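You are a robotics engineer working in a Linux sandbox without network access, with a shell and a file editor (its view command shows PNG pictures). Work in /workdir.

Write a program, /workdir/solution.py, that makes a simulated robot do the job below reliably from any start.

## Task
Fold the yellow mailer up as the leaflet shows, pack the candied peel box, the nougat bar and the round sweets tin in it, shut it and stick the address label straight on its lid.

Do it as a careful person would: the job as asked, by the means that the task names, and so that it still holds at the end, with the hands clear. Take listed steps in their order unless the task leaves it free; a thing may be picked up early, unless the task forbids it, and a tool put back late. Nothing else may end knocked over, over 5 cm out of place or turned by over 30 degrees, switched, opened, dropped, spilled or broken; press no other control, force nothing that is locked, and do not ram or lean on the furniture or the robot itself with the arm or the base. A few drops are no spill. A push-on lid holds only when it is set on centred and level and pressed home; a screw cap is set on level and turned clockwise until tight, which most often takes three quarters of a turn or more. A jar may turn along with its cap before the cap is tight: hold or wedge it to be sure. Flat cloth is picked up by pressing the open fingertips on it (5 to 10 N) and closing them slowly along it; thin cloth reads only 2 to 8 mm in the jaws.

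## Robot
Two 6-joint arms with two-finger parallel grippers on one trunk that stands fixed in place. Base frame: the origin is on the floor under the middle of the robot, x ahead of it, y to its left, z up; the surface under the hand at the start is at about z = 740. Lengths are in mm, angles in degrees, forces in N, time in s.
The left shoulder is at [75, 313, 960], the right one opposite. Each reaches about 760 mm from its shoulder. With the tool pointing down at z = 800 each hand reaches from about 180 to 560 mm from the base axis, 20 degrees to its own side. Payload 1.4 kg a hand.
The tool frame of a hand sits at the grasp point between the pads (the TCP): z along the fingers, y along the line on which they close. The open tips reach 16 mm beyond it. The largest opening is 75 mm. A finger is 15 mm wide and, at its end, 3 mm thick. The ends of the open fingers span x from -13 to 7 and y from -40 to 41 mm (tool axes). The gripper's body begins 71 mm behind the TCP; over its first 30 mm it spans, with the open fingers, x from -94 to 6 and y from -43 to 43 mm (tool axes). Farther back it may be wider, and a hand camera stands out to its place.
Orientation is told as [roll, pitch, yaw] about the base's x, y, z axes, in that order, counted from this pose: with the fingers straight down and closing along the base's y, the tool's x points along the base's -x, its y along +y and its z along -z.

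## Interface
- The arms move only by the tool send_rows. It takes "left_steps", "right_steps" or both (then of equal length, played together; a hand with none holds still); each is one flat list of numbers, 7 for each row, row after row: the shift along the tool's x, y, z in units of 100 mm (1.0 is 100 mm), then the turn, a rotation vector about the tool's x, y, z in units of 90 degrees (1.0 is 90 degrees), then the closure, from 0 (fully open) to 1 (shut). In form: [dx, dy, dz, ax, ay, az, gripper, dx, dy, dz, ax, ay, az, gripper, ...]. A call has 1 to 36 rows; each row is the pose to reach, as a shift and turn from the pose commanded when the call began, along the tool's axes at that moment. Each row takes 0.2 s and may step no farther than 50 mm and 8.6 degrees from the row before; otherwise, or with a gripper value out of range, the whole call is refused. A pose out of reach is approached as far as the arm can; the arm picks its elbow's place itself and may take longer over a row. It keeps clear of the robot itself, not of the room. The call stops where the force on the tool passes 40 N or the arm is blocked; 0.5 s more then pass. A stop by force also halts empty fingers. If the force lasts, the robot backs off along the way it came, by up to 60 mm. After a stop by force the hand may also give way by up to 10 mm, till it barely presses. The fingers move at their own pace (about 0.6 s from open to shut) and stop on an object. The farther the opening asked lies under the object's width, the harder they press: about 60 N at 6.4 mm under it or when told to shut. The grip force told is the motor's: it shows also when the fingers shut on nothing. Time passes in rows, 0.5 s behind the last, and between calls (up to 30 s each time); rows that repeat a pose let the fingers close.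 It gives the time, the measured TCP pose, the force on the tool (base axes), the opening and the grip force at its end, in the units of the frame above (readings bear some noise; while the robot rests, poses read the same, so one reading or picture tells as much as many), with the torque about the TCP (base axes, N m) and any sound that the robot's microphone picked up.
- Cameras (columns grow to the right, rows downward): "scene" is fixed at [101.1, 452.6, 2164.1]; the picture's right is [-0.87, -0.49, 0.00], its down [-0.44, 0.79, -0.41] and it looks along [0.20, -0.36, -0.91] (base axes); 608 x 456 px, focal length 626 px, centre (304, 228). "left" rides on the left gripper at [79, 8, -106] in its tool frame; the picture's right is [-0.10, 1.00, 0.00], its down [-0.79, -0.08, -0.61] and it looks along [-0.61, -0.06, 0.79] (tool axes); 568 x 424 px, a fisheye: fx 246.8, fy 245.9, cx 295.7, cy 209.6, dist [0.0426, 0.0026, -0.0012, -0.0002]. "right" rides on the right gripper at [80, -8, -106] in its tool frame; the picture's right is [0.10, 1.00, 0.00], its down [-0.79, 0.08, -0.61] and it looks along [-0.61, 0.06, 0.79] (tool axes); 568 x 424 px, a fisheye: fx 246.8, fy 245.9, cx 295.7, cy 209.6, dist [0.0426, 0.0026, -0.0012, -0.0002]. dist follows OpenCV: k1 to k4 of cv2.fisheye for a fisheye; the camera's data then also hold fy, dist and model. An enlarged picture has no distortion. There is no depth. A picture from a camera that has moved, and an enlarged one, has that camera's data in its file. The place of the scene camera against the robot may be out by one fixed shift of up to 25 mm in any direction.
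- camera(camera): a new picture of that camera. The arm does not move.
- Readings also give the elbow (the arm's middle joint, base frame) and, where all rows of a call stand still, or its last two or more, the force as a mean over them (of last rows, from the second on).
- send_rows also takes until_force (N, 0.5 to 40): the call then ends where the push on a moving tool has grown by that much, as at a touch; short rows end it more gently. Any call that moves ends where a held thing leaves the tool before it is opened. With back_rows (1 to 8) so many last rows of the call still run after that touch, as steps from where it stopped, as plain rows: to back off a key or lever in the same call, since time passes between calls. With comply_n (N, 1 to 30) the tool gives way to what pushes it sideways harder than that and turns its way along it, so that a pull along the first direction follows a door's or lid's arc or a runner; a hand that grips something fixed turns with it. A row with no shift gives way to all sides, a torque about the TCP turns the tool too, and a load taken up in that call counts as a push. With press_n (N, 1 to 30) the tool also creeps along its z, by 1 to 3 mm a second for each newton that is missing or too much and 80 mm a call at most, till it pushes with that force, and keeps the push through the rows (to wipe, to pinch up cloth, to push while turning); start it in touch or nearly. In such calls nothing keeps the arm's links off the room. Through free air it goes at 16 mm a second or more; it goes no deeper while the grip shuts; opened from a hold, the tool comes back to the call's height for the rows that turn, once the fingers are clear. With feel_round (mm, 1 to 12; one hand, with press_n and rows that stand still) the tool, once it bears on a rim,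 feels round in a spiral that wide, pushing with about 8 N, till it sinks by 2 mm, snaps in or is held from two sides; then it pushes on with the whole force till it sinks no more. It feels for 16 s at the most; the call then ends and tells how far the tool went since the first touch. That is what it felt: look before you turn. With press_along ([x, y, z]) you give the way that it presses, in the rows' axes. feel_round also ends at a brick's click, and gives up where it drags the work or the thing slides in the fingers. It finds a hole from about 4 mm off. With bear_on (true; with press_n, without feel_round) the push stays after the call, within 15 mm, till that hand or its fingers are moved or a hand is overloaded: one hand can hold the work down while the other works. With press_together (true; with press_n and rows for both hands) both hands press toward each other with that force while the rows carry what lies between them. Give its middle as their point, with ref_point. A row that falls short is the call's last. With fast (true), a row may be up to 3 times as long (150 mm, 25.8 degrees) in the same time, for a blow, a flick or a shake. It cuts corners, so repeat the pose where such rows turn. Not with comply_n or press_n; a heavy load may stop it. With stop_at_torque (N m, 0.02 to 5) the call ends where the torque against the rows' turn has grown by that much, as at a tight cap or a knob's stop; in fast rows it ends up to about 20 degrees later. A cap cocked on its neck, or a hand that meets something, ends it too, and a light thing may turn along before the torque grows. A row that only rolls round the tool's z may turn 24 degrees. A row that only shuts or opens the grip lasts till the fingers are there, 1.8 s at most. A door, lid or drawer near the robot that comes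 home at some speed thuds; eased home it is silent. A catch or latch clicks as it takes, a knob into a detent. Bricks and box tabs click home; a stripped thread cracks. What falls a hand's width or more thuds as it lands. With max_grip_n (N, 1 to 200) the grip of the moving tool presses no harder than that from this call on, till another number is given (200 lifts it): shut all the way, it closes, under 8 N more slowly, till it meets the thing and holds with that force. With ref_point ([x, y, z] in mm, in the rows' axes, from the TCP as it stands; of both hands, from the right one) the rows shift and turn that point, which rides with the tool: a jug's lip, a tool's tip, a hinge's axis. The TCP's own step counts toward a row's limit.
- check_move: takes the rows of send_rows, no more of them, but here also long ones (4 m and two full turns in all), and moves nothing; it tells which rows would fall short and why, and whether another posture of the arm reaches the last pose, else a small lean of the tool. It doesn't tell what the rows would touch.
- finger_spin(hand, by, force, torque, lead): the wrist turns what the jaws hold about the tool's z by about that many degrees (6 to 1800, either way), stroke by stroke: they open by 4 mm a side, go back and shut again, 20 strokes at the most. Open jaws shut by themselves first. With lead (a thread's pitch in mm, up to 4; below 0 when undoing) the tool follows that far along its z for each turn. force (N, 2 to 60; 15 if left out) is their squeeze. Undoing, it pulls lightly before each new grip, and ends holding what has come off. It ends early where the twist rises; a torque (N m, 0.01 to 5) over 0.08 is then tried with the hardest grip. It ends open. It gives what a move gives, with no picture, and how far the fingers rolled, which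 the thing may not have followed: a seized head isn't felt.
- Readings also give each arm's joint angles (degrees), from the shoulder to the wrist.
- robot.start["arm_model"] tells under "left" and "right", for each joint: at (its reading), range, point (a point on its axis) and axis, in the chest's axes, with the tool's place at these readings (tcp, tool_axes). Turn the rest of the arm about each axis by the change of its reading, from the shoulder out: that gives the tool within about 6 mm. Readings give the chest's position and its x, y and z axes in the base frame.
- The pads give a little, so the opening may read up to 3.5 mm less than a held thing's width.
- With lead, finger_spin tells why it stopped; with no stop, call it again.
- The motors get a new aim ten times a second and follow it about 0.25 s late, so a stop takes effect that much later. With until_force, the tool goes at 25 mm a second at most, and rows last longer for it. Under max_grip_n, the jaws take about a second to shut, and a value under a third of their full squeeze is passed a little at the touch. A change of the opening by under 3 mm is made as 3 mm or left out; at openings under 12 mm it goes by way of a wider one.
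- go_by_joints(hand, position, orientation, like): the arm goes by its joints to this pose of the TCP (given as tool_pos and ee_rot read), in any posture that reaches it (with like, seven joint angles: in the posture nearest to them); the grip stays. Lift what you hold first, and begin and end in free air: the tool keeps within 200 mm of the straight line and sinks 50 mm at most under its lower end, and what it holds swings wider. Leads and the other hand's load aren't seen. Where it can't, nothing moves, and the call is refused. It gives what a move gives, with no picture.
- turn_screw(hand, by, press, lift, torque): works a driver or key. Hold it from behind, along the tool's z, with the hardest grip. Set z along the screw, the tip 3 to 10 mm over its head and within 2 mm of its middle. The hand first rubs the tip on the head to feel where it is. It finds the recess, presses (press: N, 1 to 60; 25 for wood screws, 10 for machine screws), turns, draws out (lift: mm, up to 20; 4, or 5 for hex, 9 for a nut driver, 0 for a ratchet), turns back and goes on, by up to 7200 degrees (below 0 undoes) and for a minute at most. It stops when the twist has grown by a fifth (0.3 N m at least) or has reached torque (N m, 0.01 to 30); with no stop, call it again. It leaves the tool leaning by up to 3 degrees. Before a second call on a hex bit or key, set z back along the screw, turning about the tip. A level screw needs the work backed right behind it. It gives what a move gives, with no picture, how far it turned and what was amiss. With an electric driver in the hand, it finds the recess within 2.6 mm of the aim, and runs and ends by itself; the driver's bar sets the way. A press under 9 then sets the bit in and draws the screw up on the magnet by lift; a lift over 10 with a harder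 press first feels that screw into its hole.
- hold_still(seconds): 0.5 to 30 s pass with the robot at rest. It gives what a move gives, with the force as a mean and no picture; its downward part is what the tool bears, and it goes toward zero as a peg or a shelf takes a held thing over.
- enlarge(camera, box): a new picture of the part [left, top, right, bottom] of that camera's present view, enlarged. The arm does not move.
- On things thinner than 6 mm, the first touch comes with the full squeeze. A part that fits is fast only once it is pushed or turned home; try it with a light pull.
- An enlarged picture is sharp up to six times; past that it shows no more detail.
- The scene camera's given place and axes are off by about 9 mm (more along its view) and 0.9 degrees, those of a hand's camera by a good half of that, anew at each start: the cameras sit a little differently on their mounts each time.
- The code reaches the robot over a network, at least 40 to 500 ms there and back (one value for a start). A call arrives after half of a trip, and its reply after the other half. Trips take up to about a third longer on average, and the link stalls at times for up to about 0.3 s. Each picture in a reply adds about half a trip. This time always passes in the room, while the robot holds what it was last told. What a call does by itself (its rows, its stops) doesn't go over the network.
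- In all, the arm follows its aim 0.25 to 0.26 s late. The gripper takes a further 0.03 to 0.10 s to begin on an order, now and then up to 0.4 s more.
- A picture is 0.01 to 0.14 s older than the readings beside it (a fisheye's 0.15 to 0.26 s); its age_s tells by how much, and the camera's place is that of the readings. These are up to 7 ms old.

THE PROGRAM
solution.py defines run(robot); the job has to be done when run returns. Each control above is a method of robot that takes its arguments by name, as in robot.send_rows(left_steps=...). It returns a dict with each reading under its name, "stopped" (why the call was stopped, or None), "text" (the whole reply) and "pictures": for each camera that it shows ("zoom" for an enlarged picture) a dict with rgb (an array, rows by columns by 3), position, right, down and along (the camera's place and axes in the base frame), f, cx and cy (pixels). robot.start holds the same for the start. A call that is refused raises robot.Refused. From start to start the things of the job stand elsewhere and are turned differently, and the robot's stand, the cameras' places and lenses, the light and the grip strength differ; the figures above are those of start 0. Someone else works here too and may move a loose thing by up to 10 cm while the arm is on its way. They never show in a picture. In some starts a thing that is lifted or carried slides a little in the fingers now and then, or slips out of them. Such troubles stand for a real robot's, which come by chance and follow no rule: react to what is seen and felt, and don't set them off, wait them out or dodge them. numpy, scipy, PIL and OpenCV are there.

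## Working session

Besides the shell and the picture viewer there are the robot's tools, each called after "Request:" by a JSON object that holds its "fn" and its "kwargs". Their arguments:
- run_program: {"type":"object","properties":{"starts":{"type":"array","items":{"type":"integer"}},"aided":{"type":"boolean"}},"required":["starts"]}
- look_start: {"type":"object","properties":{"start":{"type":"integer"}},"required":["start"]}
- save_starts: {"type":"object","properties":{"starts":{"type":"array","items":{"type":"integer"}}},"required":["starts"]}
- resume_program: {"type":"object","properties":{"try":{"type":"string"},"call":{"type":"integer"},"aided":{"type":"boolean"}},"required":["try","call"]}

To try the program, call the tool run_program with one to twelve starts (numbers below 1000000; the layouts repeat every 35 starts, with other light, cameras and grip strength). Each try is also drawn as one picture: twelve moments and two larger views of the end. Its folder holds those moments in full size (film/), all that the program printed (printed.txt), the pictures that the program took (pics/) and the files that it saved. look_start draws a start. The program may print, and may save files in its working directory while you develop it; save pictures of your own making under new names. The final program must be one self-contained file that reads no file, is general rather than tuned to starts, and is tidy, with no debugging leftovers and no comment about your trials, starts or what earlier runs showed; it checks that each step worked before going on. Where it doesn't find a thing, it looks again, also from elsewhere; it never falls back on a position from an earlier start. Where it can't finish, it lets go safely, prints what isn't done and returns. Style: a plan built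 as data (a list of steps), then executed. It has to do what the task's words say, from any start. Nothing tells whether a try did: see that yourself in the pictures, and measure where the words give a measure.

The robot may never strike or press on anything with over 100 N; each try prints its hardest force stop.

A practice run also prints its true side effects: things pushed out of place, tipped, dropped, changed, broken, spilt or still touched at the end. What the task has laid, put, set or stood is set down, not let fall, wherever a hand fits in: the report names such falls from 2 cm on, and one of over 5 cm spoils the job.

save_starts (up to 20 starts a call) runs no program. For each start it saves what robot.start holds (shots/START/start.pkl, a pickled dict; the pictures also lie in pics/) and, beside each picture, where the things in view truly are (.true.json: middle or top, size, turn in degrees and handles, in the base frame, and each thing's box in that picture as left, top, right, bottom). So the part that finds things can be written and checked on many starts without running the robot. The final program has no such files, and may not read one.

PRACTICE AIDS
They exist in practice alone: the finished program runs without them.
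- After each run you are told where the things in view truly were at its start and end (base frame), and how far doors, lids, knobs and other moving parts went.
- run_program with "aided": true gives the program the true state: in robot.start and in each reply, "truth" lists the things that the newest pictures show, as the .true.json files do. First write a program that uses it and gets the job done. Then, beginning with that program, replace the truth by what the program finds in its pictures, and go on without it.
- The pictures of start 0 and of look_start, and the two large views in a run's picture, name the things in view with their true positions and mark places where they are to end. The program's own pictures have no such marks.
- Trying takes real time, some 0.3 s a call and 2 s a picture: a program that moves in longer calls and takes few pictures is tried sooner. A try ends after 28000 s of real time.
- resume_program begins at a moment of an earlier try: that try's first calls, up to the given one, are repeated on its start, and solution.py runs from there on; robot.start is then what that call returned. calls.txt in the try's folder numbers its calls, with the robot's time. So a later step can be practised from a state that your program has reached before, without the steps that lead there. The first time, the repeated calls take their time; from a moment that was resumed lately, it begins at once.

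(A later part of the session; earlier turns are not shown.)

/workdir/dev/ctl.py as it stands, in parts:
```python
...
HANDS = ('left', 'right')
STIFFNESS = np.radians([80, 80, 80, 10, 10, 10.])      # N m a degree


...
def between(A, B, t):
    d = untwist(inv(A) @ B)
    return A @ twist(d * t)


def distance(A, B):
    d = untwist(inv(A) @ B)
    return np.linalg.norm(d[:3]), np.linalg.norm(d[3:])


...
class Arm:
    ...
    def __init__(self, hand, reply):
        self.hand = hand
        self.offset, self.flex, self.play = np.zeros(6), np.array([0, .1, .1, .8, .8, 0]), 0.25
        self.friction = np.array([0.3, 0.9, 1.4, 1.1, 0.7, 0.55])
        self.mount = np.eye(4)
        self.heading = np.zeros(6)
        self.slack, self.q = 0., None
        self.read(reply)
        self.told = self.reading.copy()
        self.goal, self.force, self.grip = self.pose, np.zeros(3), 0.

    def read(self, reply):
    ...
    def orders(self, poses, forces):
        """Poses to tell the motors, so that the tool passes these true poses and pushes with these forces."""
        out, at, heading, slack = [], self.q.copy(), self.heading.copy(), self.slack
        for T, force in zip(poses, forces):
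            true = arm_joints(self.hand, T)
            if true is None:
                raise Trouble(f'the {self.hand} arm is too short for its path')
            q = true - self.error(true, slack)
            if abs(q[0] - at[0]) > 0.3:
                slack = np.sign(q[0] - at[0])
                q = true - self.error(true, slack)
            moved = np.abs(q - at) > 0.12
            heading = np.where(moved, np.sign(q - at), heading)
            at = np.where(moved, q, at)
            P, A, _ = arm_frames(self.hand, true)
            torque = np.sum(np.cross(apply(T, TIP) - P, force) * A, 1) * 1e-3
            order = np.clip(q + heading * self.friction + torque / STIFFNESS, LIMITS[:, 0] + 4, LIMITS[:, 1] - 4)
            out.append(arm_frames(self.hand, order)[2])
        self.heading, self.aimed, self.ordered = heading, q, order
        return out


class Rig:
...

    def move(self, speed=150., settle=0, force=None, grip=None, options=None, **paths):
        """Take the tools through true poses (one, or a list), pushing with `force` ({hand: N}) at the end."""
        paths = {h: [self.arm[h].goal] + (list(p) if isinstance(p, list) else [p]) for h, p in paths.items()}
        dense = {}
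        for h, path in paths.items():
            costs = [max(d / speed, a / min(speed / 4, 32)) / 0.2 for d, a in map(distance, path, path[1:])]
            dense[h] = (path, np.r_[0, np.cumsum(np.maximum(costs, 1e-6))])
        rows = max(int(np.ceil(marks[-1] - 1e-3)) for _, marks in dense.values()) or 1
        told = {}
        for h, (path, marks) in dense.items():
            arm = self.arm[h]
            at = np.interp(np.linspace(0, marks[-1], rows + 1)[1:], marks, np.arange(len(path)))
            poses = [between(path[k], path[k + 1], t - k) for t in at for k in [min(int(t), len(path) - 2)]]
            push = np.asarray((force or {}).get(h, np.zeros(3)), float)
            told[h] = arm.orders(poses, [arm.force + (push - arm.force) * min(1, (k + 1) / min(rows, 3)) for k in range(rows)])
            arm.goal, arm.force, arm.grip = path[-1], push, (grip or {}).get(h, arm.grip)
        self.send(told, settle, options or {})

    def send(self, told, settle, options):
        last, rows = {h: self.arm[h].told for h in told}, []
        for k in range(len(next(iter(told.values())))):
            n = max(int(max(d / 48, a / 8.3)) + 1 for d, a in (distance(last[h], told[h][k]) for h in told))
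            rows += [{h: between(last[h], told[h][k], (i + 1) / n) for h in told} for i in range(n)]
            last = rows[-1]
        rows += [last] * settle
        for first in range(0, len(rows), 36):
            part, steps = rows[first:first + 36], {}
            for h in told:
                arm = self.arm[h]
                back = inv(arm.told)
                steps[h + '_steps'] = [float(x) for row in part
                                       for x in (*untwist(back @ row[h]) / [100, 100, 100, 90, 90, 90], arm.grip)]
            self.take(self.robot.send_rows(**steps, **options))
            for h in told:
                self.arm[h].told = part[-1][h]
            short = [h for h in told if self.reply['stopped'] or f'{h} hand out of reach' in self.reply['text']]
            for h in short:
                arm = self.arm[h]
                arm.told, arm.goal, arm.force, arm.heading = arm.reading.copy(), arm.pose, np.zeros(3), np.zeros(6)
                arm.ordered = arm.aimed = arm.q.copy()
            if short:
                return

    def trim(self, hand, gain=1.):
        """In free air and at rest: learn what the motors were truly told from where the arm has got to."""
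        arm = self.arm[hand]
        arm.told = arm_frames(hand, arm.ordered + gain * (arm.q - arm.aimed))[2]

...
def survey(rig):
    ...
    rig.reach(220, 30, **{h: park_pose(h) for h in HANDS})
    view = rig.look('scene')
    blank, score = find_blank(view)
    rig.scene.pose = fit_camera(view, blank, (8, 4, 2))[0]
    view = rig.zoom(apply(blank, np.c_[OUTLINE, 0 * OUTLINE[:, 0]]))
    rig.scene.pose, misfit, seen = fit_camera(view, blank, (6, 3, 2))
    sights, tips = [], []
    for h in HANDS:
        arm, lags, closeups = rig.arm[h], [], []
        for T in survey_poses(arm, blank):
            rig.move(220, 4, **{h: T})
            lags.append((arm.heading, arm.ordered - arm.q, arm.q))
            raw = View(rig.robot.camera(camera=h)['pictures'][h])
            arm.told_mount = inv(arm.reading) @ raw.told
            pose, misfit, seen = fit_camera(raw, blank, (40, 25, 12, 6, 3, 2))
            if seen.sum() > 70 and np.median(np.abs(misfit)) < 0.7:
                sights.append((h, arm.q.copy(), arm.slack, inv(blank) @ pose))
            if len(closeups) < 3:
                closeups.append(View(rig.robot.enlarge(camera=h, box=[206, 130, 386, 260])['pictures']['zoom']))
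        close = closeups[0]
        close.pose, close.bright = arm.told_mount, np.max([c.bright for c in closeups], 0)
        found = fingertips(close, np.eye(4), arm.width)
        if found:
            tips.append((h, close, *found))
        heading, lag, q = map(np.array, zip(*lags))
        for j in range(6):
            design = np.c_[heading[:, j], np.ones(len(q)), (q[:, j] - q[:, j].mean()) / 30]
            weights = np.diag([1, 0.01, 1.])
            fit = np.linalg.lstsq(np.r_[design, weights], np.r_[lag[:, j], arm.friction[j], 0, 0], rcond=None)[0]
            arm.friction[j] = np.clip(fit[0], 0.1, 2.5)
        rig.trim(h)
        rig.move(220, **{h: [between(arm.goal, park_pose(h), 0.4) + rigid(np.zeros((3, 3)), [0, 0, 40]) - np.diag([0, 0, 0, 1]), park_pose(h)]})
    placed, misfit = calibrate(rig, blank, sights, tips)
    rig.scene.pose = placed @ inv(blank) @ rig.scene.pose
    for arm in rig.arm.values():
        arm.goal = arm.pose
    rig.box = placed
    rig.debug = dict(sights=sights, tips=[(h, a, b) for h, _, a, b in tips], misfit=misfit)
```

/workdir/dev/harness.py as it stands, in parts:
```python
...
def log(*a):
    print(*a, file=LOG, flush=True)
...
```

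```bash
cd /workdir && cat dev/vis.py dev/harness.py dev/show.py dev/geo.py
```

```text
from kin import *

CARD = 2.7          # thickness of the card


class View:
    """A picture with its camera; `pose` takes camera axes (right, down, along) to the base frame."""

    def __init__(self, picture):
        self.rgb = picture['rgb']
        R = Rot.from_matrix(np.array([picture['right'], picture['down'], picture['along']]).T).as_matrix()
        self.told = rigid(R, picture['position'])
        self.pose = self.told.copy()
        self.f = np.array([picture['f'], picture.get('fy', picture['f'])])
        self.centre = np.array([picture['cx'], picture['cy']]) - 0.5
        self.dist = picture.get('dist')
        smooth = cv2.GaussianBlur(self.rgb.astype(np.float32), (0, 0), 0.7)
        r, g, b = smooth[..., 0], smooth[..., 1], smooth[..., 2]
        self.bright = np.maximum(r, g)
        self.yellow = (g - b) / (r + g + b + 30) * 3

    def project(self, X, pose=None):
        pose = self.pose if pose is None else pose
        c = (np.asarray(X, float) - pose[:3, 3]) @ pose[:3, :3]
        if self.dist is None:
            return c[..., :2] / c[..., 2:] * self.f + self.centre
        r = np.hypot(c[..., 0], c[..., 1]) + 1e-9
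        t = np.minimum(np.arctan2(r, c[..., 2]), 1.6)
        k = self.dist
        d = t * (1 + t ** 2 * (k[0] + t ** 2 * (k[1] + t ** 2 * (k[2] + t ** 2 * k[3]))))
        return c[..., :2] * (d / r)[..., None] * self.f + self.centre

    def sample(self, image, px, outside=0):
        px = np.asarray(px, np.float32)
        flat = px.reshape(px.shape[0], -1, 2)
        out = cv2.remap(image, flat[..., 0], flat[..., 1], cv2.INTER_LINEAR, borderValue=outside)
        return out.reshape(px.shape[:-1] + image.shape[2:])


HALF = [(0, -115.5), (7.5, -118.5), (11, -126.3), (84.9, -126.3), (84.9, -124.5), (109.5, -122.5), (134.4, -108.5), (134.4, -60.5),
        (130.5, -56.5), (86, -56.5), (86, -54.5), (93, -54.8), (161.3, -54.8), (161.3, -51), (237.9, -48), (237.9, 48), (161.3, 51),
        (161.3, 54.8), (93, 54.8), (86, 54.5), (86, 56.5), (130.5, 56.5), (134.4, 60.5), (134.4, 108.5), (109.5, 122.8), (84.9, 124.5), (84.9, 126.8),
        (76.6, 126.8), (76.6, 129), (88, 130.5), (99, 135), (110, 142), (125, 156), (140, 173), (140, 201.5), (76.6, 223.5), (76.6, 229.6),
        (71.8, 229.6), (71.8, 274), (70, 284), (65.5, 290.5), (58, 294.8), (49, 296), (0, 296)]
OUTLINE = np.array(HALF + [(-u, v) for u, v in HALF[-2:0:-1]])


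def edge_samples(polygon, step=5., shortest=10.):
    """Points along a counter-clockwise polygon's longer sides, with their outward normals."""
    points, normals, ids = [], [], []
    for i, (a, b) in enumerate(zip(polygon, np.roll(polygon, -1, 0))):
        length = np.linalg.norm(b - a)
        if length >= shortest:
            d = (b - a) / length
            for t in np.linspace(3, length - 3, int(length / step)):
                points.append(a + t * d)
                normals.append([d[1], -d[0]])
                ids.append(i)
    return np.array(points), np.array(normals), np.array(ids)


def blank_samples():
    p, n, ids = edge_samples(OUTLINE)
    slit = (np.abs(np.abs(p[:, 1]) - 55.5) < 3) & (np.abs(p[:, 0]) < 138)
    tab = (np.abs(p[:, 0]) > 237) & (np.abs(np.abs(p[:, 1]) - 28) < 13)
    keep = ~slit & ~tab
    return np.c_[p[keep], np.full(keep.sum(), CARD)], np.c_[n[keep], np.zeros(keep.sum())], ids[keep]


def find_edges(view, pose, X, N, reach):
    """Where yellow ends near each model point: pixels, image normals and which were found."""
    px = view.project(X, pose)
    along = view.project(X + np.cross([0, 0, 1.], N), pose) - px
    n = np.c_[along[:, 1], -along[:, 0]]
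    n /= np.linalg.norm(n, axis=1, keepdims=True) + 1e-9
    n *= np.sign(np.sum(n * (view.project(X + N, pose) - px), 1, keepdims=True))
    ts = np.arange(-reach - 3, reach + 3.01, 0.5)
    line = px[:, None] + ts[None, :, None] * n[:, None]
    y, v = view.sample(view.yellow, line), view.sample(view.bright, line)
    drop = (y[:, 4:-8] - y[:, 8:-4]) * (np.minimum(v[:, :-12], v[:, 12:]) > 0.45 * v[:, :-12].clip(90))
    k = np.argmax(drop, 1).clip(1, drop.shape[1] - 2)
    i = np.arange(len(k))
    a, b, c = drop[i, k - 1], drop[i, k], drop[i, k + 1]
    t = ts[k + 6] + 0.5 * np.clip((a - c) / (2 * np.minimum(a - 2 * b + c, -1e-6)), -1, 1)
    return px + t[:, None] * n, n, (b > 0.1) & (b >= np.maximum(a, c))


def fit_camera(view, T, reaches=(20, 10, 5, 3, 2)):
    """Camera pose that lays the flat blank at T over its picture."""
    X, N, _ = blank_samples()
    X, N = apply(T, X), N @ T[:3, :3].T
    pose = view.pose
    for reach in reaches:
        px, n, ok = find_edges(view, pose, X, N, reach)
        def errors(x):
            return np.r_[np.sum((view.project(X[ok], pose @ twist(x)) - px[ok]) * n[ok], 1), x * 0.003]
        fit = least_squares(errors, np.zeros(6), loss='cauchy', f_scale=reach / 5, x_scale=[1, 1, 1, .2, .2, .2])
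        pose = pose @ twist(fit.x)
    return pose, fit.fun[:-6], ok


TABLE = 740.


def flat_pose(x, y, yaw, z=TABLE):
    return rigid(rot([0, 0, 1], yaw), [x, y, z])


def top_view(view, image, T, half, step):
    """The picture as seen from straight above on the plane z = 0 of T; rows run along v, columns along u."""
    uu, vv = np.meshgrid(np.arange(-half[0], half[0] + 1e-6, step), np.arange(-half[1], half[1] + 1e-6, step))
    return view.sample(image, view.project(apply(T, np.stack([uu, vv, 0 * uu], -1))))


def find_blank(view):
    """Pose of the flat blank by its outline, and how well it matches (0 to 1)."""
    step, half, size = 5., 650, 330
    field = top_view(view, view.yellow * (view.bright > 60), flat_pose(400, 0, 0, TABLE + CARD), (half, half), step)
    field = np.clip(field, np.percentile(field[field > 0], 60), None).astype(np.float32)
    best = (-1, None)
    for yaw in range(0, 360, 3):
        shape = np.zeros((int(2 * size / step) + 1,) * 2, np.float32)
        corners = (OUTLINE @ rot([0, 0, 1], yaw)[:2, :2].T + size) / step
        cv2.fillPoly(shape, [np.round(corners * 16).astype(np.int32)], 1, shift=4)
        rim = cv2.dilate(shape, np.ones((11, 11))) - shape
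        score = cv2.matchTemplate(field, shape / shape.sum() - rim / rim.sum(), cv2.TM_CCORR)
        _, top, _, (i, j) = cv2.minMaxLoc(score)
        if top > best[0]:
            best = (top, flat_pose(400 - half + size + i * step, -half + size + j * step, yaw))
    return best[1], best[0]


def fingertips(view, tool, width):
    """The two fingertips in a hand camera's picture: model points (tool axes) and their pixels."""
    tips = np.array([[6, s * (width / 2 + 1), 16] for s in (-1, 1)])
    guess = view.project(apply(tool, tips))
    up = np.array([guess[1, 1] - guess[0, 1], guess[0, 0] - guess[1, 0]])
    up /= np.linalg.norm(up)
    dark = (view.bright < 0.42 * np.percentile(view.bright, 75)).astype(np.uint8)
    core = cv2.morphologyEx(dark, cv2.MORPH_OPEN, np.ones((7, 7)))
    count, labels = cv2.connectedComponents(core)
    found = []
    for tip, px in zip(tips, guess):
        i, j = np.round(view.project(apply(tool, tip + [-8, 0, -22]))).astype(int)
        near = labels[max(j - 40, 0):j + 40, max(i - 60, 0):i + 60]
        if not near.any():
            return None
        finger = (labels == np.bincount(near[near > 0]).argmax()).astype(np.uint8)
        pts = np.argwhere(cv2.dilate(finger, np.ones((5, 5))) & dark)[:, ::-1].astype(float)
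        height = pts @ up
        end = pts[height > height.max() - 3].mean(0)
        found.append(end + up * (height.max() - end @ up))
    found = np.array(found)
    return (tips, found) if np.abs(found - guess).max() < 70 else None
"""Dev only: logs calls, saves the rig's state after each step so a try can be resumed."""
import pickle, os, glob, time, traceback, numpy as np
np.set_printoptions(suppress=True, linewidth=220, precision=1)
LOG = None
def log(*a):
    print(*a, file=LOG, flush=True)
SHORT = {'front wall':'F','back wall':'B','right front ear':'rfe','left front ear':'lfe','right back ear':'rbe','left back ear':'lbe','right outer wall':'rO','left outer wall':'lO',
 'right wall top':'rT','left wall top':'lT','right inner wall':'rI','left inner wall':'lI','right lid wing':'rW','left lid wing':'lW'}
def angles(truth):
    out = []
    for t in truth or []:
        n = t['name'].replace('yellow mailer ', '')
        if 'now' in t and abs(t['now']) > 0.6: out.append(f"{SHORT.get(n, n)}={t['now']:.0f}")
        if t['name'] == 'yellow mailer': out.append(f"box={t['centre']},{t['yaw']},t{t['tilt']}")
    return ' '.join(sorted(out))
class Spy:
    def __init__(s, robot, n=0):
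        s._r, s.n, s.start, s.Refused, s.truth, s.t = robot, n, robot.start, robot.Refused, robot.start.get('truth'), 0
    def __getattr__(s, name):
        f = getattr(s._r, name)
        def call(**kw):
            s.n += 1
            r = f(**kw)
            s.truth = r.get('truth', s.truth); s.t = r.get('time_s', s.t)
            extra = [l for l in r['text'].split('\n') if not l.startswith(('time_s', 'left_', 'right_', 'chest', 'left joints', 'right joints', 'taken')) and 'times; it has' not in l]
            if extra or r['stopped']: log(f'   !{s.n} {name}', r['stopped'], extra)
            return r
        return call
def start(robot, Rig, state=None):
    global LOG
    LOG = open('log.txt', 'w')
    if state:
        run, n = state
        rig = pickle.load(open(glob.glob(f'/workdir/runs/{run}*/state_{n}.pkl')[0], 'rb'))
        rig.robot = Spy(robot, n)
    else:
        rig = Rig(Spy(robot))
    return rig
def save(rig, name=''):
    spy = rig.robot; rig.robot = None; reply = rig.reply
    rig.reply = {k: v for k, v in reply.items() if k not in ('pictures', 'truth')}
    pickle.dump(rig, open(f'state_{spy.n}.pkl', 'wb')); rig.robot = spy
    log(f'== {name} call {spy.n} t={spy.t}', angles(spy.truth))
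def note(rig, name='', hands=('left', 'right')):
    B = np.linalg.inv(rig.box); s = ''
    for h in hands:
        a = rig.arm[h]; tip = B[:3, :3] @ a.tip + B[:3, 3]; g = B @ a.goal
        s += f" {h[0]}:{tip} e{tip - (g[:3, 3] + 16 * g[:3, 2])} w{a.width:.0f}"
    log(f'{rig.robot.n} {name}{s} |', angles(rig.robot.truth))
def snap(rig, name, half=200, centre=(0, 40, 40), hands=()):
    import cv2
    from kin import apply
    c = np.array(centre); 
    v = rig.zoom(apply(rig.box, [c + [a * half, b * half * .8, 0] for a in (-1, 1) for b in (-1, 1)]), 0)
    ims = [v.rgb] + [cv2.resize(rig.look(h).rgb, (611, 456)) for h in hands]
    im = np.ascontiguousarray(np.hstack(ims)[:, :, ::-1]); cv2.putText(im, f'{rig.robot.n} {name}', (5, 18), 0, .6, (255, 255, 255), 2)
    cv2.imwrite(f'snap_{rig.robot.n:04d}.png', im)
    note(rig, name)
import sys,glob,cv2,numpy as np
d=sorted(glob.glob('/workdir/runs/'+(sys.argv[1] if len(sys.argv)>1 and sys.argv[1]!='-' else '')+'*'))[-1]
cols=int(sys.argv[2]) if len(sys.argv)>2 else 3
fs=sorted(glob.glob(d+'/snap_*.png'))
if len(sys.argv)>3: fs=eval('fs['+sys.argv[3]+']')
tiles=[]
for f in fs:
    im=cv2.imread(f); n=round(im.shape[1]/610)
    tiles+= [cv2.resize(t,(608,456)) for t in np.array_split(im,n,1)]
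if tiles:
    tiles+= [0*tiles[0]]*(-len(tiles)%cols)
    im=np.vstack([np.hstack(tiles[i:i+cols]) for i in range(0,len(tiles),cols)])
    k=min(1,1600/im.shape[1],1400/im.shape[0]); cv2.imwrite('/workdir/pics/t.png',cv2.resize(im,None,fx=k,fy=k,interpolation=cv2.INTER_AREA))
print(d,len(fs))
"""Dev only: surface points of the gripper and wrist, card panels, clearances."""
from ctl import *
from scipy.spatial import cKDTree, ConvexHull
def finger_pts(width):
    P=[]
    for d in np.r_[0:70:3,76]:
        z=16-d; xl=np.interp(d,[0,48,67,76],[-6,-56,-95,-95]); t=np.interp(d,[0,10,28,45,68,76],[2.2,4,8,14,25,27])
        for x in np.linspace(xl,6,int((6-xl)/4)+2):
            for s in (-1,1):
                P+=[(x,s*width/2,z),(x,s*(width/2+t),z)]
                if x in (xl,6): P+=[(x,s*(width/2+k*t),z) for k in (.25,.5,.75)]
    return np.array(P)
def boxpts(lo,hi,step=7):
    ax=[np.linspace(a,b,int((b-a)/step)+2) for a,b in zip(lo,hi)]
    G=np.stack(np.meshgrid(*ax),-1).reshape(-1,3)
    return G[((G==lo)|(G==hi)).any(1)]
def cyl(a,b,r,step=9):
    a,b=np.array(a,float),np.array(b,float); d=(b-a)/np.linalg.norm(b-a); e=np.cross(d,[.3,.5,.81]); e/=np.linalg.norm(e); f=np.cross(d,e)
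    ring=[np.cos(t)*e+np.sin(t)*f for t in np.linspace(0,6.283,int(6.283*r/step)+2)]
    return np.array([a+(b-a)*s+r*q for s in np.linspace(0,1,int(np.linalg.norm(b-a)/step)+2) for q in ring]+[c+r*k*q for c in (a,b) for k in (.3,.65) for q in ring[::2]])
_c={}
def gripper_pts(hand,width,cam=True):
    k=(hand,round(width),cam)
    if k not in _c:
        s=SIDE[hand]; w=max(43,width/2+27)
        P=[finger_pts(width),boxpts([-95,-w,-68],[6,w,-60]),boxpts([-95,-43,-88],[6,43,-68]),cyl([-44,0,-88],[-44,0,-145],29)]
        if cam: P+=[cyl([-15,0,-123],[80,-8*s,-123],6),boxpts([72,-8*s-14,-132],[102,-8*s+14,-102])]
        _c[k]=np.vstack(P)
    return _c[k]
def arm_pts(hand,T,width=0,cam=True):
    q=arm_joints(hand,T); P,A,_=arm_frames(hand,q)
    W=P[4]; z=T[:3,2]
    out=[apply(T,gripper_pts(hand,width,cam)),cyl(W+22*z,W-35*z,30),cyl(W-30*A[4],W+ 55*SIDE[hand]*-A[4],30),cyl(P[3]-35*A[3],P[3]+35*A[3],31),cyl(P[3],W,28)]
    up=np.cross(A[2],P[3]-P[2]); up/=np.linalg.norm(up)
    out.append(cyl(P[2]-45*up,P[3],26,14))
    return np.vstack(out)
def deck_dist(X):
    lo,hi=np.array([-80,-410,850]),np.array([160,410,893])
    return np.linalg.norm(np.maximum(np.maximum(lo-X,X-hi),0),axis=1)
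def arms_dist(A,B):
    d,i=cKDTree(A).query(B); k=d.argmin(); return d[k],i[k],k
```

View /workdir/pics/leaf.png

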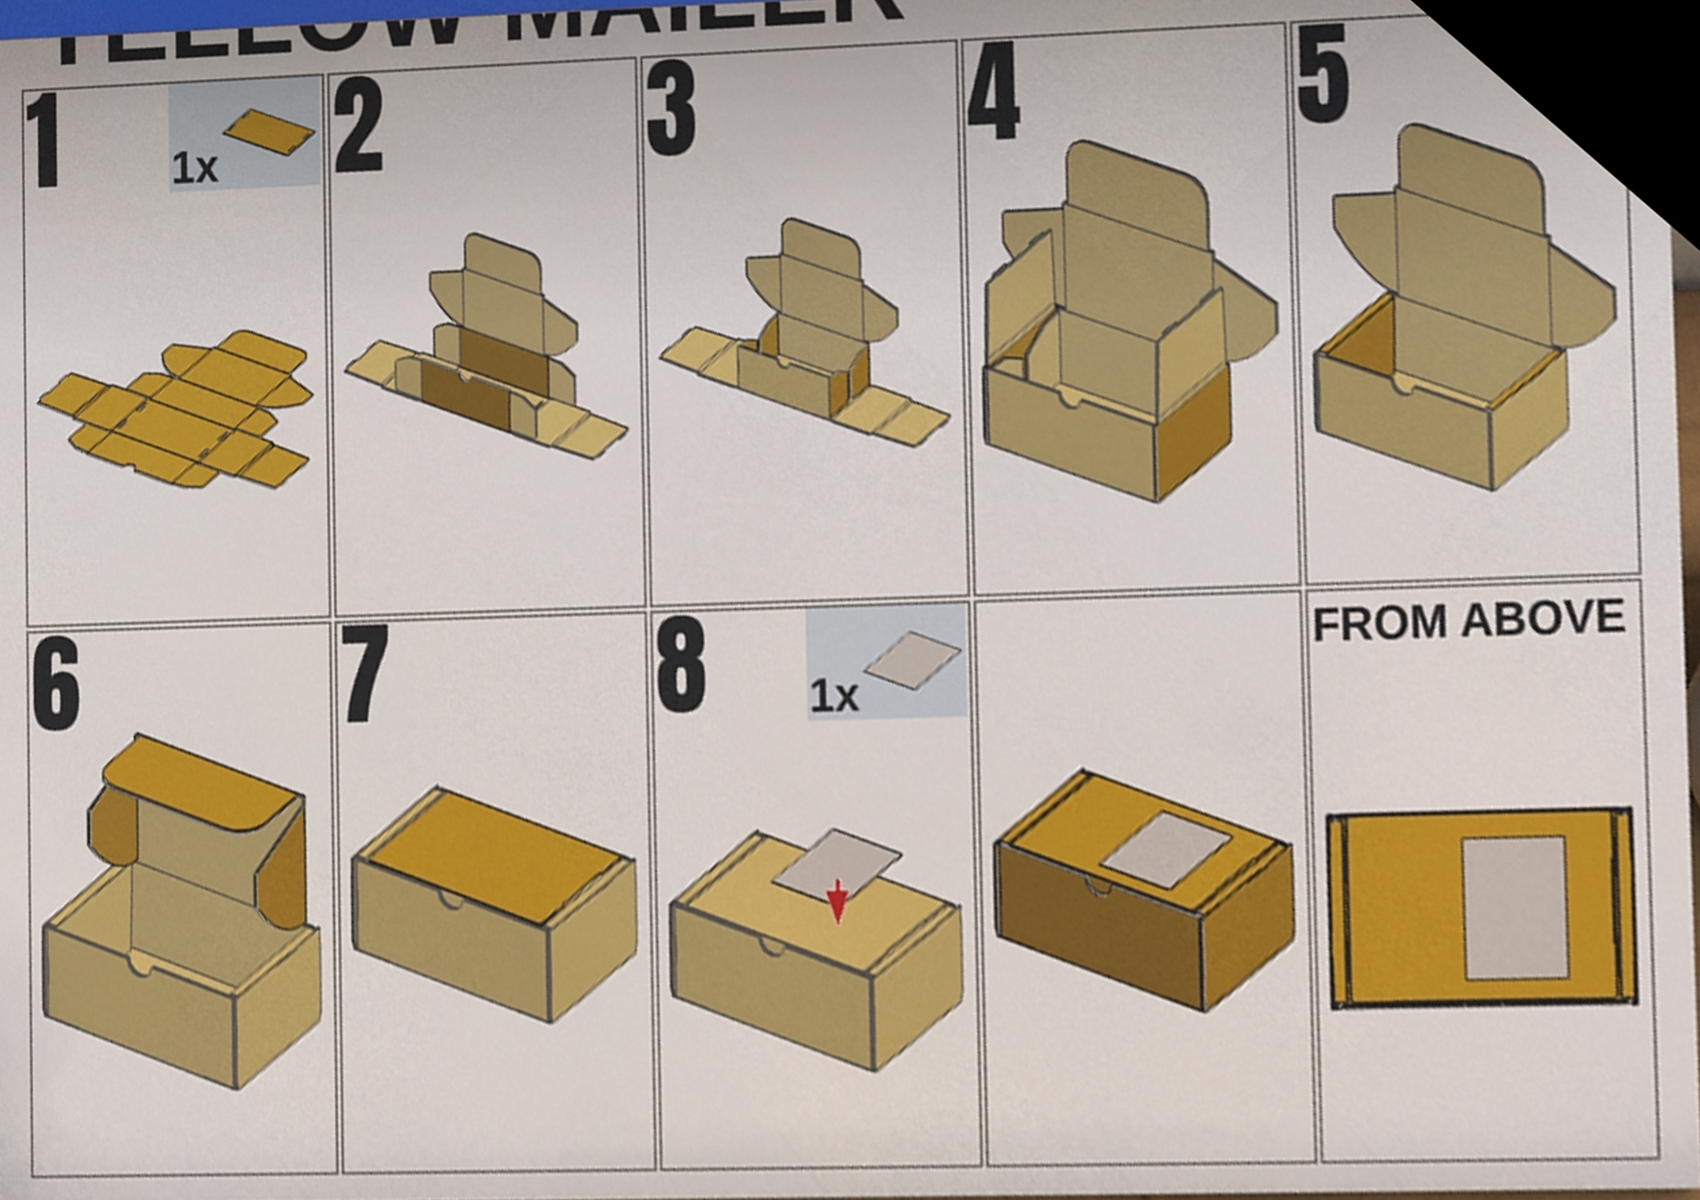

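View /workdir/start0/pics/000_scene.png

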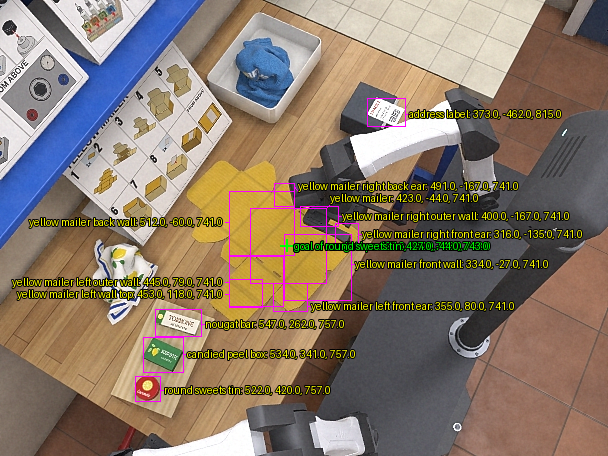

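```bash
cd /workdir && python3 - <<'E'
import json,glob
f=glob.glob('shots/14/**/*scene*.true.json',recursive=True)
print(f)
d=json.load(open(f[0]))
print(json.dumps(d)[:5000])
E
ls pics runs/009_start14 runs/009_start14/film; cat runs/009_start14/log.txt
```

```text
['shots/14/pics/000_scene.true.json']
{"time_s": 0.0, "things": [{"name": "yellow mailer", "centre": [435.0, -54.0, 741.0], "size": [176.0, 108.0, 3.0], "yaw": -87.0, "tilt": 0, "foot_top_z": [740.0, 743.0], "box": [299, 181, 377, 257]}, {"name": "candied peel box", "centre": [536.0, 330.0, 757.0], "size": [76.0, 50.0, 17.0], "yaw": -19.0, "tilt": 0, "foot_top_z": [749.0, 766.0], "box": [165, 239, 192, 275]}, {"name": "yellow mailer inside", "top": [439.0, -54.0, 743.0], "size": [132.0, 81.0], "yaw": -87.0}, {"name": "nougat bar", "centre": [556.0, 408.0, 757.0], "size": [100.0, 34.0, 17.0], "yaw": -12.0, "tilt": 0, "foot_top_z": [749.0, 766.0], "box": [133, 243, 158, 288]}, {"name": "round sweets tin", "centre": [516.0, 253.0, 757.0], "size": [53.0, 53.0, 17.0], "yaw": -15.0, "tilt": 0, "foot_top_z": [749.0, 766.0], "box": [200, 238, 223, 260]}, {"name": "address label", "centre": [438.0, -421.0, 815.0], "size": [60.0, 80.0, 0.0], "yaw": -90.0, "tilt": 0, "foot_top_z": [814.0, 816.0], "box": [462, 117, 502, 158]}, {"name": "yellow mailer right front ear", "centre": [352.0, -168.0, 741.0], "handles": [[357.0, -186.0, 741.0]], "moves": "turns", "axis": [-1.0, -0.05, 0.0], "pivot": [348.0, -144.0, 741.0], "now": -0.0, "shut_open": [90.0, 0.0], "box": [388, 216, 410, 242]}, {"name": "yellow mailer front wall", "centre": [345.0, -59.0, 741.0], "moves": "turns", "axis": [-0.05, 1.0, 0.0], "pivot": [381.0, -57.0, 741.0], "now": 0.0, "shut_open": [90.0, 0.0], "box": [324, 224, 401, 282]}, {"name": "yellow mailer right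 outer wall", "centre": [442.0, -179.0, 741.0], "moves": "turns", "axis": [-1.0, -0.05, 0.0], "pivot": [440.0, -143.0, 741.0], "now": -0.0, "shut_open": [90.0, 0.0], "box": [361, 181, 388, 218]}, {"name": "yellow mailer right wall top", "centre": [444.0, -219.0, 741.0], "moves": "turns", "axis": [-1.0, -0.05, 0.0], "pivot": [444.0, -215.0, 741.0], "now": 0.0, "shut_open": [90.0, 0.0]}, {"name": "yellow mailer left front ear", "centre": [340.0, 50.0, 741.0], "handles": [[343.0, 68.0, 741.0]], "moves": "turns", "axis": [1.0, 0.05, 0.0], "pivot": [339.0, 25.0, 741.0], "now": -0.0, "shut_open": [90.0, 0.0], "box": [308, 257, 340, 287]}, {"name": "yellow mailer right inner wall", "centre": [446.0, -258.0, 741.0], "handles": [[448.0, -286.0, 741.0]], "moves": "turns", "axis": [-1.0, -0.05, 0.0], "pivot": [444.0, -222.0, 741.0], "now": 0.0, "shut_open": [90.0, 0.0], "box": [402, 152, 419, 163]}, {"name": "yellow mailer right back ear", "centre": [530.0, -158.0, 741.0], "handles": [[527.0, -176.0, 741.0]], "moves": "turns", "axis": [-1.0, -0.05, 0.0], "pivot": [531.0, -134.0, 741.0], "now": 0.0, "shut_open": [90.0, 0.0], "box": [344, 153, 368, 181]}, {"name": "yellow mailer back wall", "centre": [525.0, -49.0, 741.0], "moves": "turns", "axis": [0.05, -1.0, 0.0], "pivot": [489.0, -51.0, 741.0], "now": -0.0, "shut_open": [90.0, 0.0], "box": [284, 158, 359, 218]}, {"name": "yellow mailer left outer wall", "centre": [428.0, 70.0, 741.0], "moves": "turns", "axis": [1.0, 0.05, 0.0], "pivot": [430.0, 34.0, 741.0], "now": -0.0, "shut_open": [90.0, 0.0], "box": [272, 219, 322, 274]}, {"name": "yellow mailer left wall top", "centre": [426.0, 110.0, 741.0], "moves": "turns", "axis": [1.0, 0.05, 0.0], "pivot": [426.0, 107.0, 741.0], "now": 0.0, "shut_open": [90.0, 0.0], "box": [271, 236, 295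, 273]}]}
pics:
blank.png
leaf.png
leaf_m.png
starts0.png
starts1.png
t.png

runs/009_start14:
calls.txt
film
film.png
log.txt
pics
printed.txt
snap_0051.png
snap_0058.png
solution.py
state_41.pkl
state_51.pkl
state_58.pkl

runs/009_start14/film:
00_70s.png
01_81s.png
02_81s.png
03_87s.png
04_87s.png
05_92s.png
06_92s.png
07_98s.png
08_98s.png
09_104s.png
10_104s.png
11_109s.png
16.43623680996825 53.12247369797434
39 over l:[-50.7  29.1  29.4] e[-0.7 -0.9 -0.6] w0 r:[  56.8 -132.6   23.8] e[-8.2  7.4  3.8] w0 | box=[435.0, -54.0, 741.0],-87.0,t0
40 hold l:[-50.1  30.8   2.6] e[-0.1  0.8  2.6] w0 | box=[435.0, -54.0, 741.0],-87.0,t0
41 hold l:[-51.1  32.3  -0.2] e[-1.1  2.3 -0.2] w0 | box=[435.0, -54.0, 741.0],-87.0,t0
== hold call 41 t=88.2 box=[435.0, -54.0, 741.0],-87.0,t0
42 z6 r:[  65.1 -139.2    6.4] e[0.1 0.8 0.4] w0 | box=[435.0, -54.0, 741.0],-87.0,t0
43 z3 r:[  64.4 -139.2    4.7] e[-0.6  0.8  1.7] w0 | box=[435.0, -54.0, 741.0],-87.0,t0
44 z0 r:[  64.4 -139.2    2.6] e[-0.6  0.8  2.6] w0 | box=[435.0, -54.0, 741.0],-87.0,t0
45 z-3 r:[  64.5 -139.4    2.3] e[-0.5  0.6  5.3] w0 | box=[435.0, -54.0, 741.0],-87.0,t0
46 v-132 r:[  60.6 -127.5    3.1] e[-4.4  4.5  5.1] w0 | box=[435.0, -54.0, 741.0],-87.0,t0
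47 v-125 r:[  61.9 -126.7    2.5] e[-3.1 -1.7  4.5] w0 | box=[435.0, -54.0, 741.0],-87.0,t0
48 v-118 r:[  62.2 -126.4    2.4] e[-2.8 -8.4  4.4] w0 | box=[435.0, -54.0, 741.0],-87.0,t0
49 v-110 r:[  62.7 -126.     2.1] e[ -2.3 -16.    4.1] w0 | box=[435.0, -54.0, 741.0],-87.0,t0
51 edge l:[-51.1  32.6  -0.3] e[-1.1  2.6 -0.3] w0 r:[  62.7 -126.     2.1] e[ -2.3 -16.    4.1] w0 | box=[435.0, -54.0, 741.0],-87.0,t0
== edge call 51 t=99.7 box=[435.0, -54.0, 741.0],-87.0,t0
52 z3 r:[  67.9 -117.5    4.8] e[  2.9 -11.5   1.8] w0 | box=[440.0, -56.0, 741.0],-84.0,t0
53 z8 r:[ 56.3 -96.3  14.9] e[-8.7  9.7  6.9] w0 | box=[441.0, -56.0, 741.0],-83.0,t0
54 z14 r:[  62.8 -102.2   17.4] e[-2.2  3.8  3.4] w0 | box=[441.0, -56.0, 741.0],-83.0,t0
55 z20 r:[  63.8 -104.1   21.9] e[-1.2  1.9  1.9] w0 | box=[441.0, -56.0, 741.0],-83.0,t0
56 z30 r:[ 55.4 -95.5  39.3] e[-9.6 10.5  9.3] w0 | box=[441.0, -56.0, 741.0],-83.0,t0
58 up l:[-51.1  35.    0.1] e[-1.1  5.   0.1] w0 r:[ 55.4 -95.5  39.3] e[-9.6 10.5  9.3] w0 | box=[441.0, -56.0, 741.0],-83.0,t0
== up call 58 t=107.8 box=[441.0, -56.0, 741.0],-83.0,t0
```

```bash
cd /workdir && python3 - <<'E'
import re
s=open('dev/ctl.py').read()
s=s.replace("STIFFNESS = np.radians([80, 80, 80, 10, 10, 10.])      # N m a degree","STIFFNESS = np.radians([80, 80, 80, 10, 10, 10.])      # N m a degree\nFRICTION = np.array([0.3, 1.0, 0.65, 0.75, 0.6, 0.55])    # degrees by which each joint trails its order")
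s=s.replace("        self.friction = np.array([0.3, 0.9, 1.4, 1.1, 0.7, 0.55])\n","")
s=s.replace("heading * self.friction","heading * FRICTION")
a=s.index("        heading, lag, q = map(np.array, zip(*lags))"); b=s.index("        rig.trim(h)\n        rig.move(220, **{h: [between")
s=s[:a]+s[b:]
s=s.replace("arm, lags, closeups = rig.arm[h], [], []","arm, closeups = rig.arm[h], []").replace("            lags.append((arm.heading, arm.ordered - arm.q, arm.q))\n","")
old=s[s.index("    def move(self"):s.index("    def send(self")]
new='''    def move(self, speed=150., settle=0, grip=None, options=None, **paths):
        """Take the tools through waypoints (one, or a list): true poses, or pairs of a pose and the force to push with there."""
        dense = {}
        for h, path in paths.items():
            arm = self.arm[h]
            path = [(arm.goal, arm.force)] + [w if isinstance(w, tuple) else (w, np.zeros(3)) for w in (path if isinstance(path, list) else [path])]
            costs = [max(d / speed, a / min(speed / 3, 32), np.linalg.norm(np.subtract(f, g)) / 20) / 0.2
                     for (A, f), (B, g) in zip(path, path[1:]) for d, a in [distance(A, B)]]
            dense[h] = (path, np.r_[0, np.cumsum(np.maximum(costs, 1e-6))])
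        rows = max(int(np.ceil(marks[-1] - 1e-3)) for _, marks in dense.values()) or 1
        told = {}
        for h, (path, marks) in dense.items():
            arm, poses, forces = self.arm[h], [], []
            for t in np.interp(np.linspace(0, marks[-1], rows + 1)[1:], marks, np.arange(len(path))):
                k = min(int(t), len(path) - 2)
                poses.append(between(path[k][0], path[k + 1][0], t - k))
                forces.append((k + 1 - t) * np.asarray(path[k][1]) + (t - k) * np.asarray(path[k + 1][1]))
            told[h] = arm.orders(poses, forces)
            arm.goal, arm.force, arm.grip = poses[-1], forces[-1], (grip or {}).get(h, arm.grip)
        self.send(told, settle, options or {})

'''
s=s.replace(old,new)
open('dev/ctl.py','w').write(s)
h=open('dev/harness.py').read()
h=h.replace("def snap(","""DATA = []
def record(rig):
    r = rig.reply
    DATA.append({h: dict(told=a.told.copy(), q=a.q.copy(), F=r.get(h + '_mean force', r[h + '_force']), M=r[h + '_wrist_torque']) for h, a in rig.arm.items()})
    pickle.dump(DATA, open('data.pkl', 'wb'))
def snap(""").replace("    log(f'{rig.robot.n} {name}{s} |'","    record(rig)\n    log(f'{rig.robot.n} {name}{s} |'")
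open('dev/harness.py','w').write(h)
E
cat runs/009_start14/solution.py
```

```text
import sys; sys.path.insert(0,'/workdir/dev')
from ctl import *
from harness import *
def run(robot):
    rig=start(robot,Rig,('007',35))
    try:
        B=rig.box
        P=lambda tip,along,st: B@tool_pose(tip,along,st)
        hold=lambda z: P([-50,30,z],[0.5,0,-0.83],[0,-1,0])
        def F(v,z,lean=20): return P([65,v,z],[0,np.sin(np.radians(lean)),-np.cos(np.radians(lean))],[1,0,0])
        log(rig.arm['right'].margin(F(-140,30)),rig.arm['left'].margin(hold(3)))
        rig.reach(left=rig.route('left',hold(100),hold(30)),right=rig.route('right',F(-140,100),F(-140,20)),grip={'left':1,'right':1}); note(rig,'over')
        rig.move(40,2,left=hold(0)); note(rig,'hold',['left'])
        rig.move(40,2,left=hold(0),force={'left':[0,0,-8]}); note(rig,'hold',['left'])
        save(rig,'hold')
        for z in (6,3,0,-3):
            rig.move(30,1,right=F(-140,z)); note(rig,f'z{z}',['right'])
        for v in (-132,-125,-118,-110):
            rig.move(30,1,right=F(v,-2)); note(rig,f'v{v}',['right'])
        snap(rig,'edge',hands=['right']); save(rig,'edge')
        for z in (3,8,14,20,30):
            rig.move(30,1,right=F(-106,z)); note(rig,f'z{z}',['right'])
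        snap(rig,'up',hands=['right']); save(rig,'up')
    except Exception:
        log(traceback.format_exc())
```

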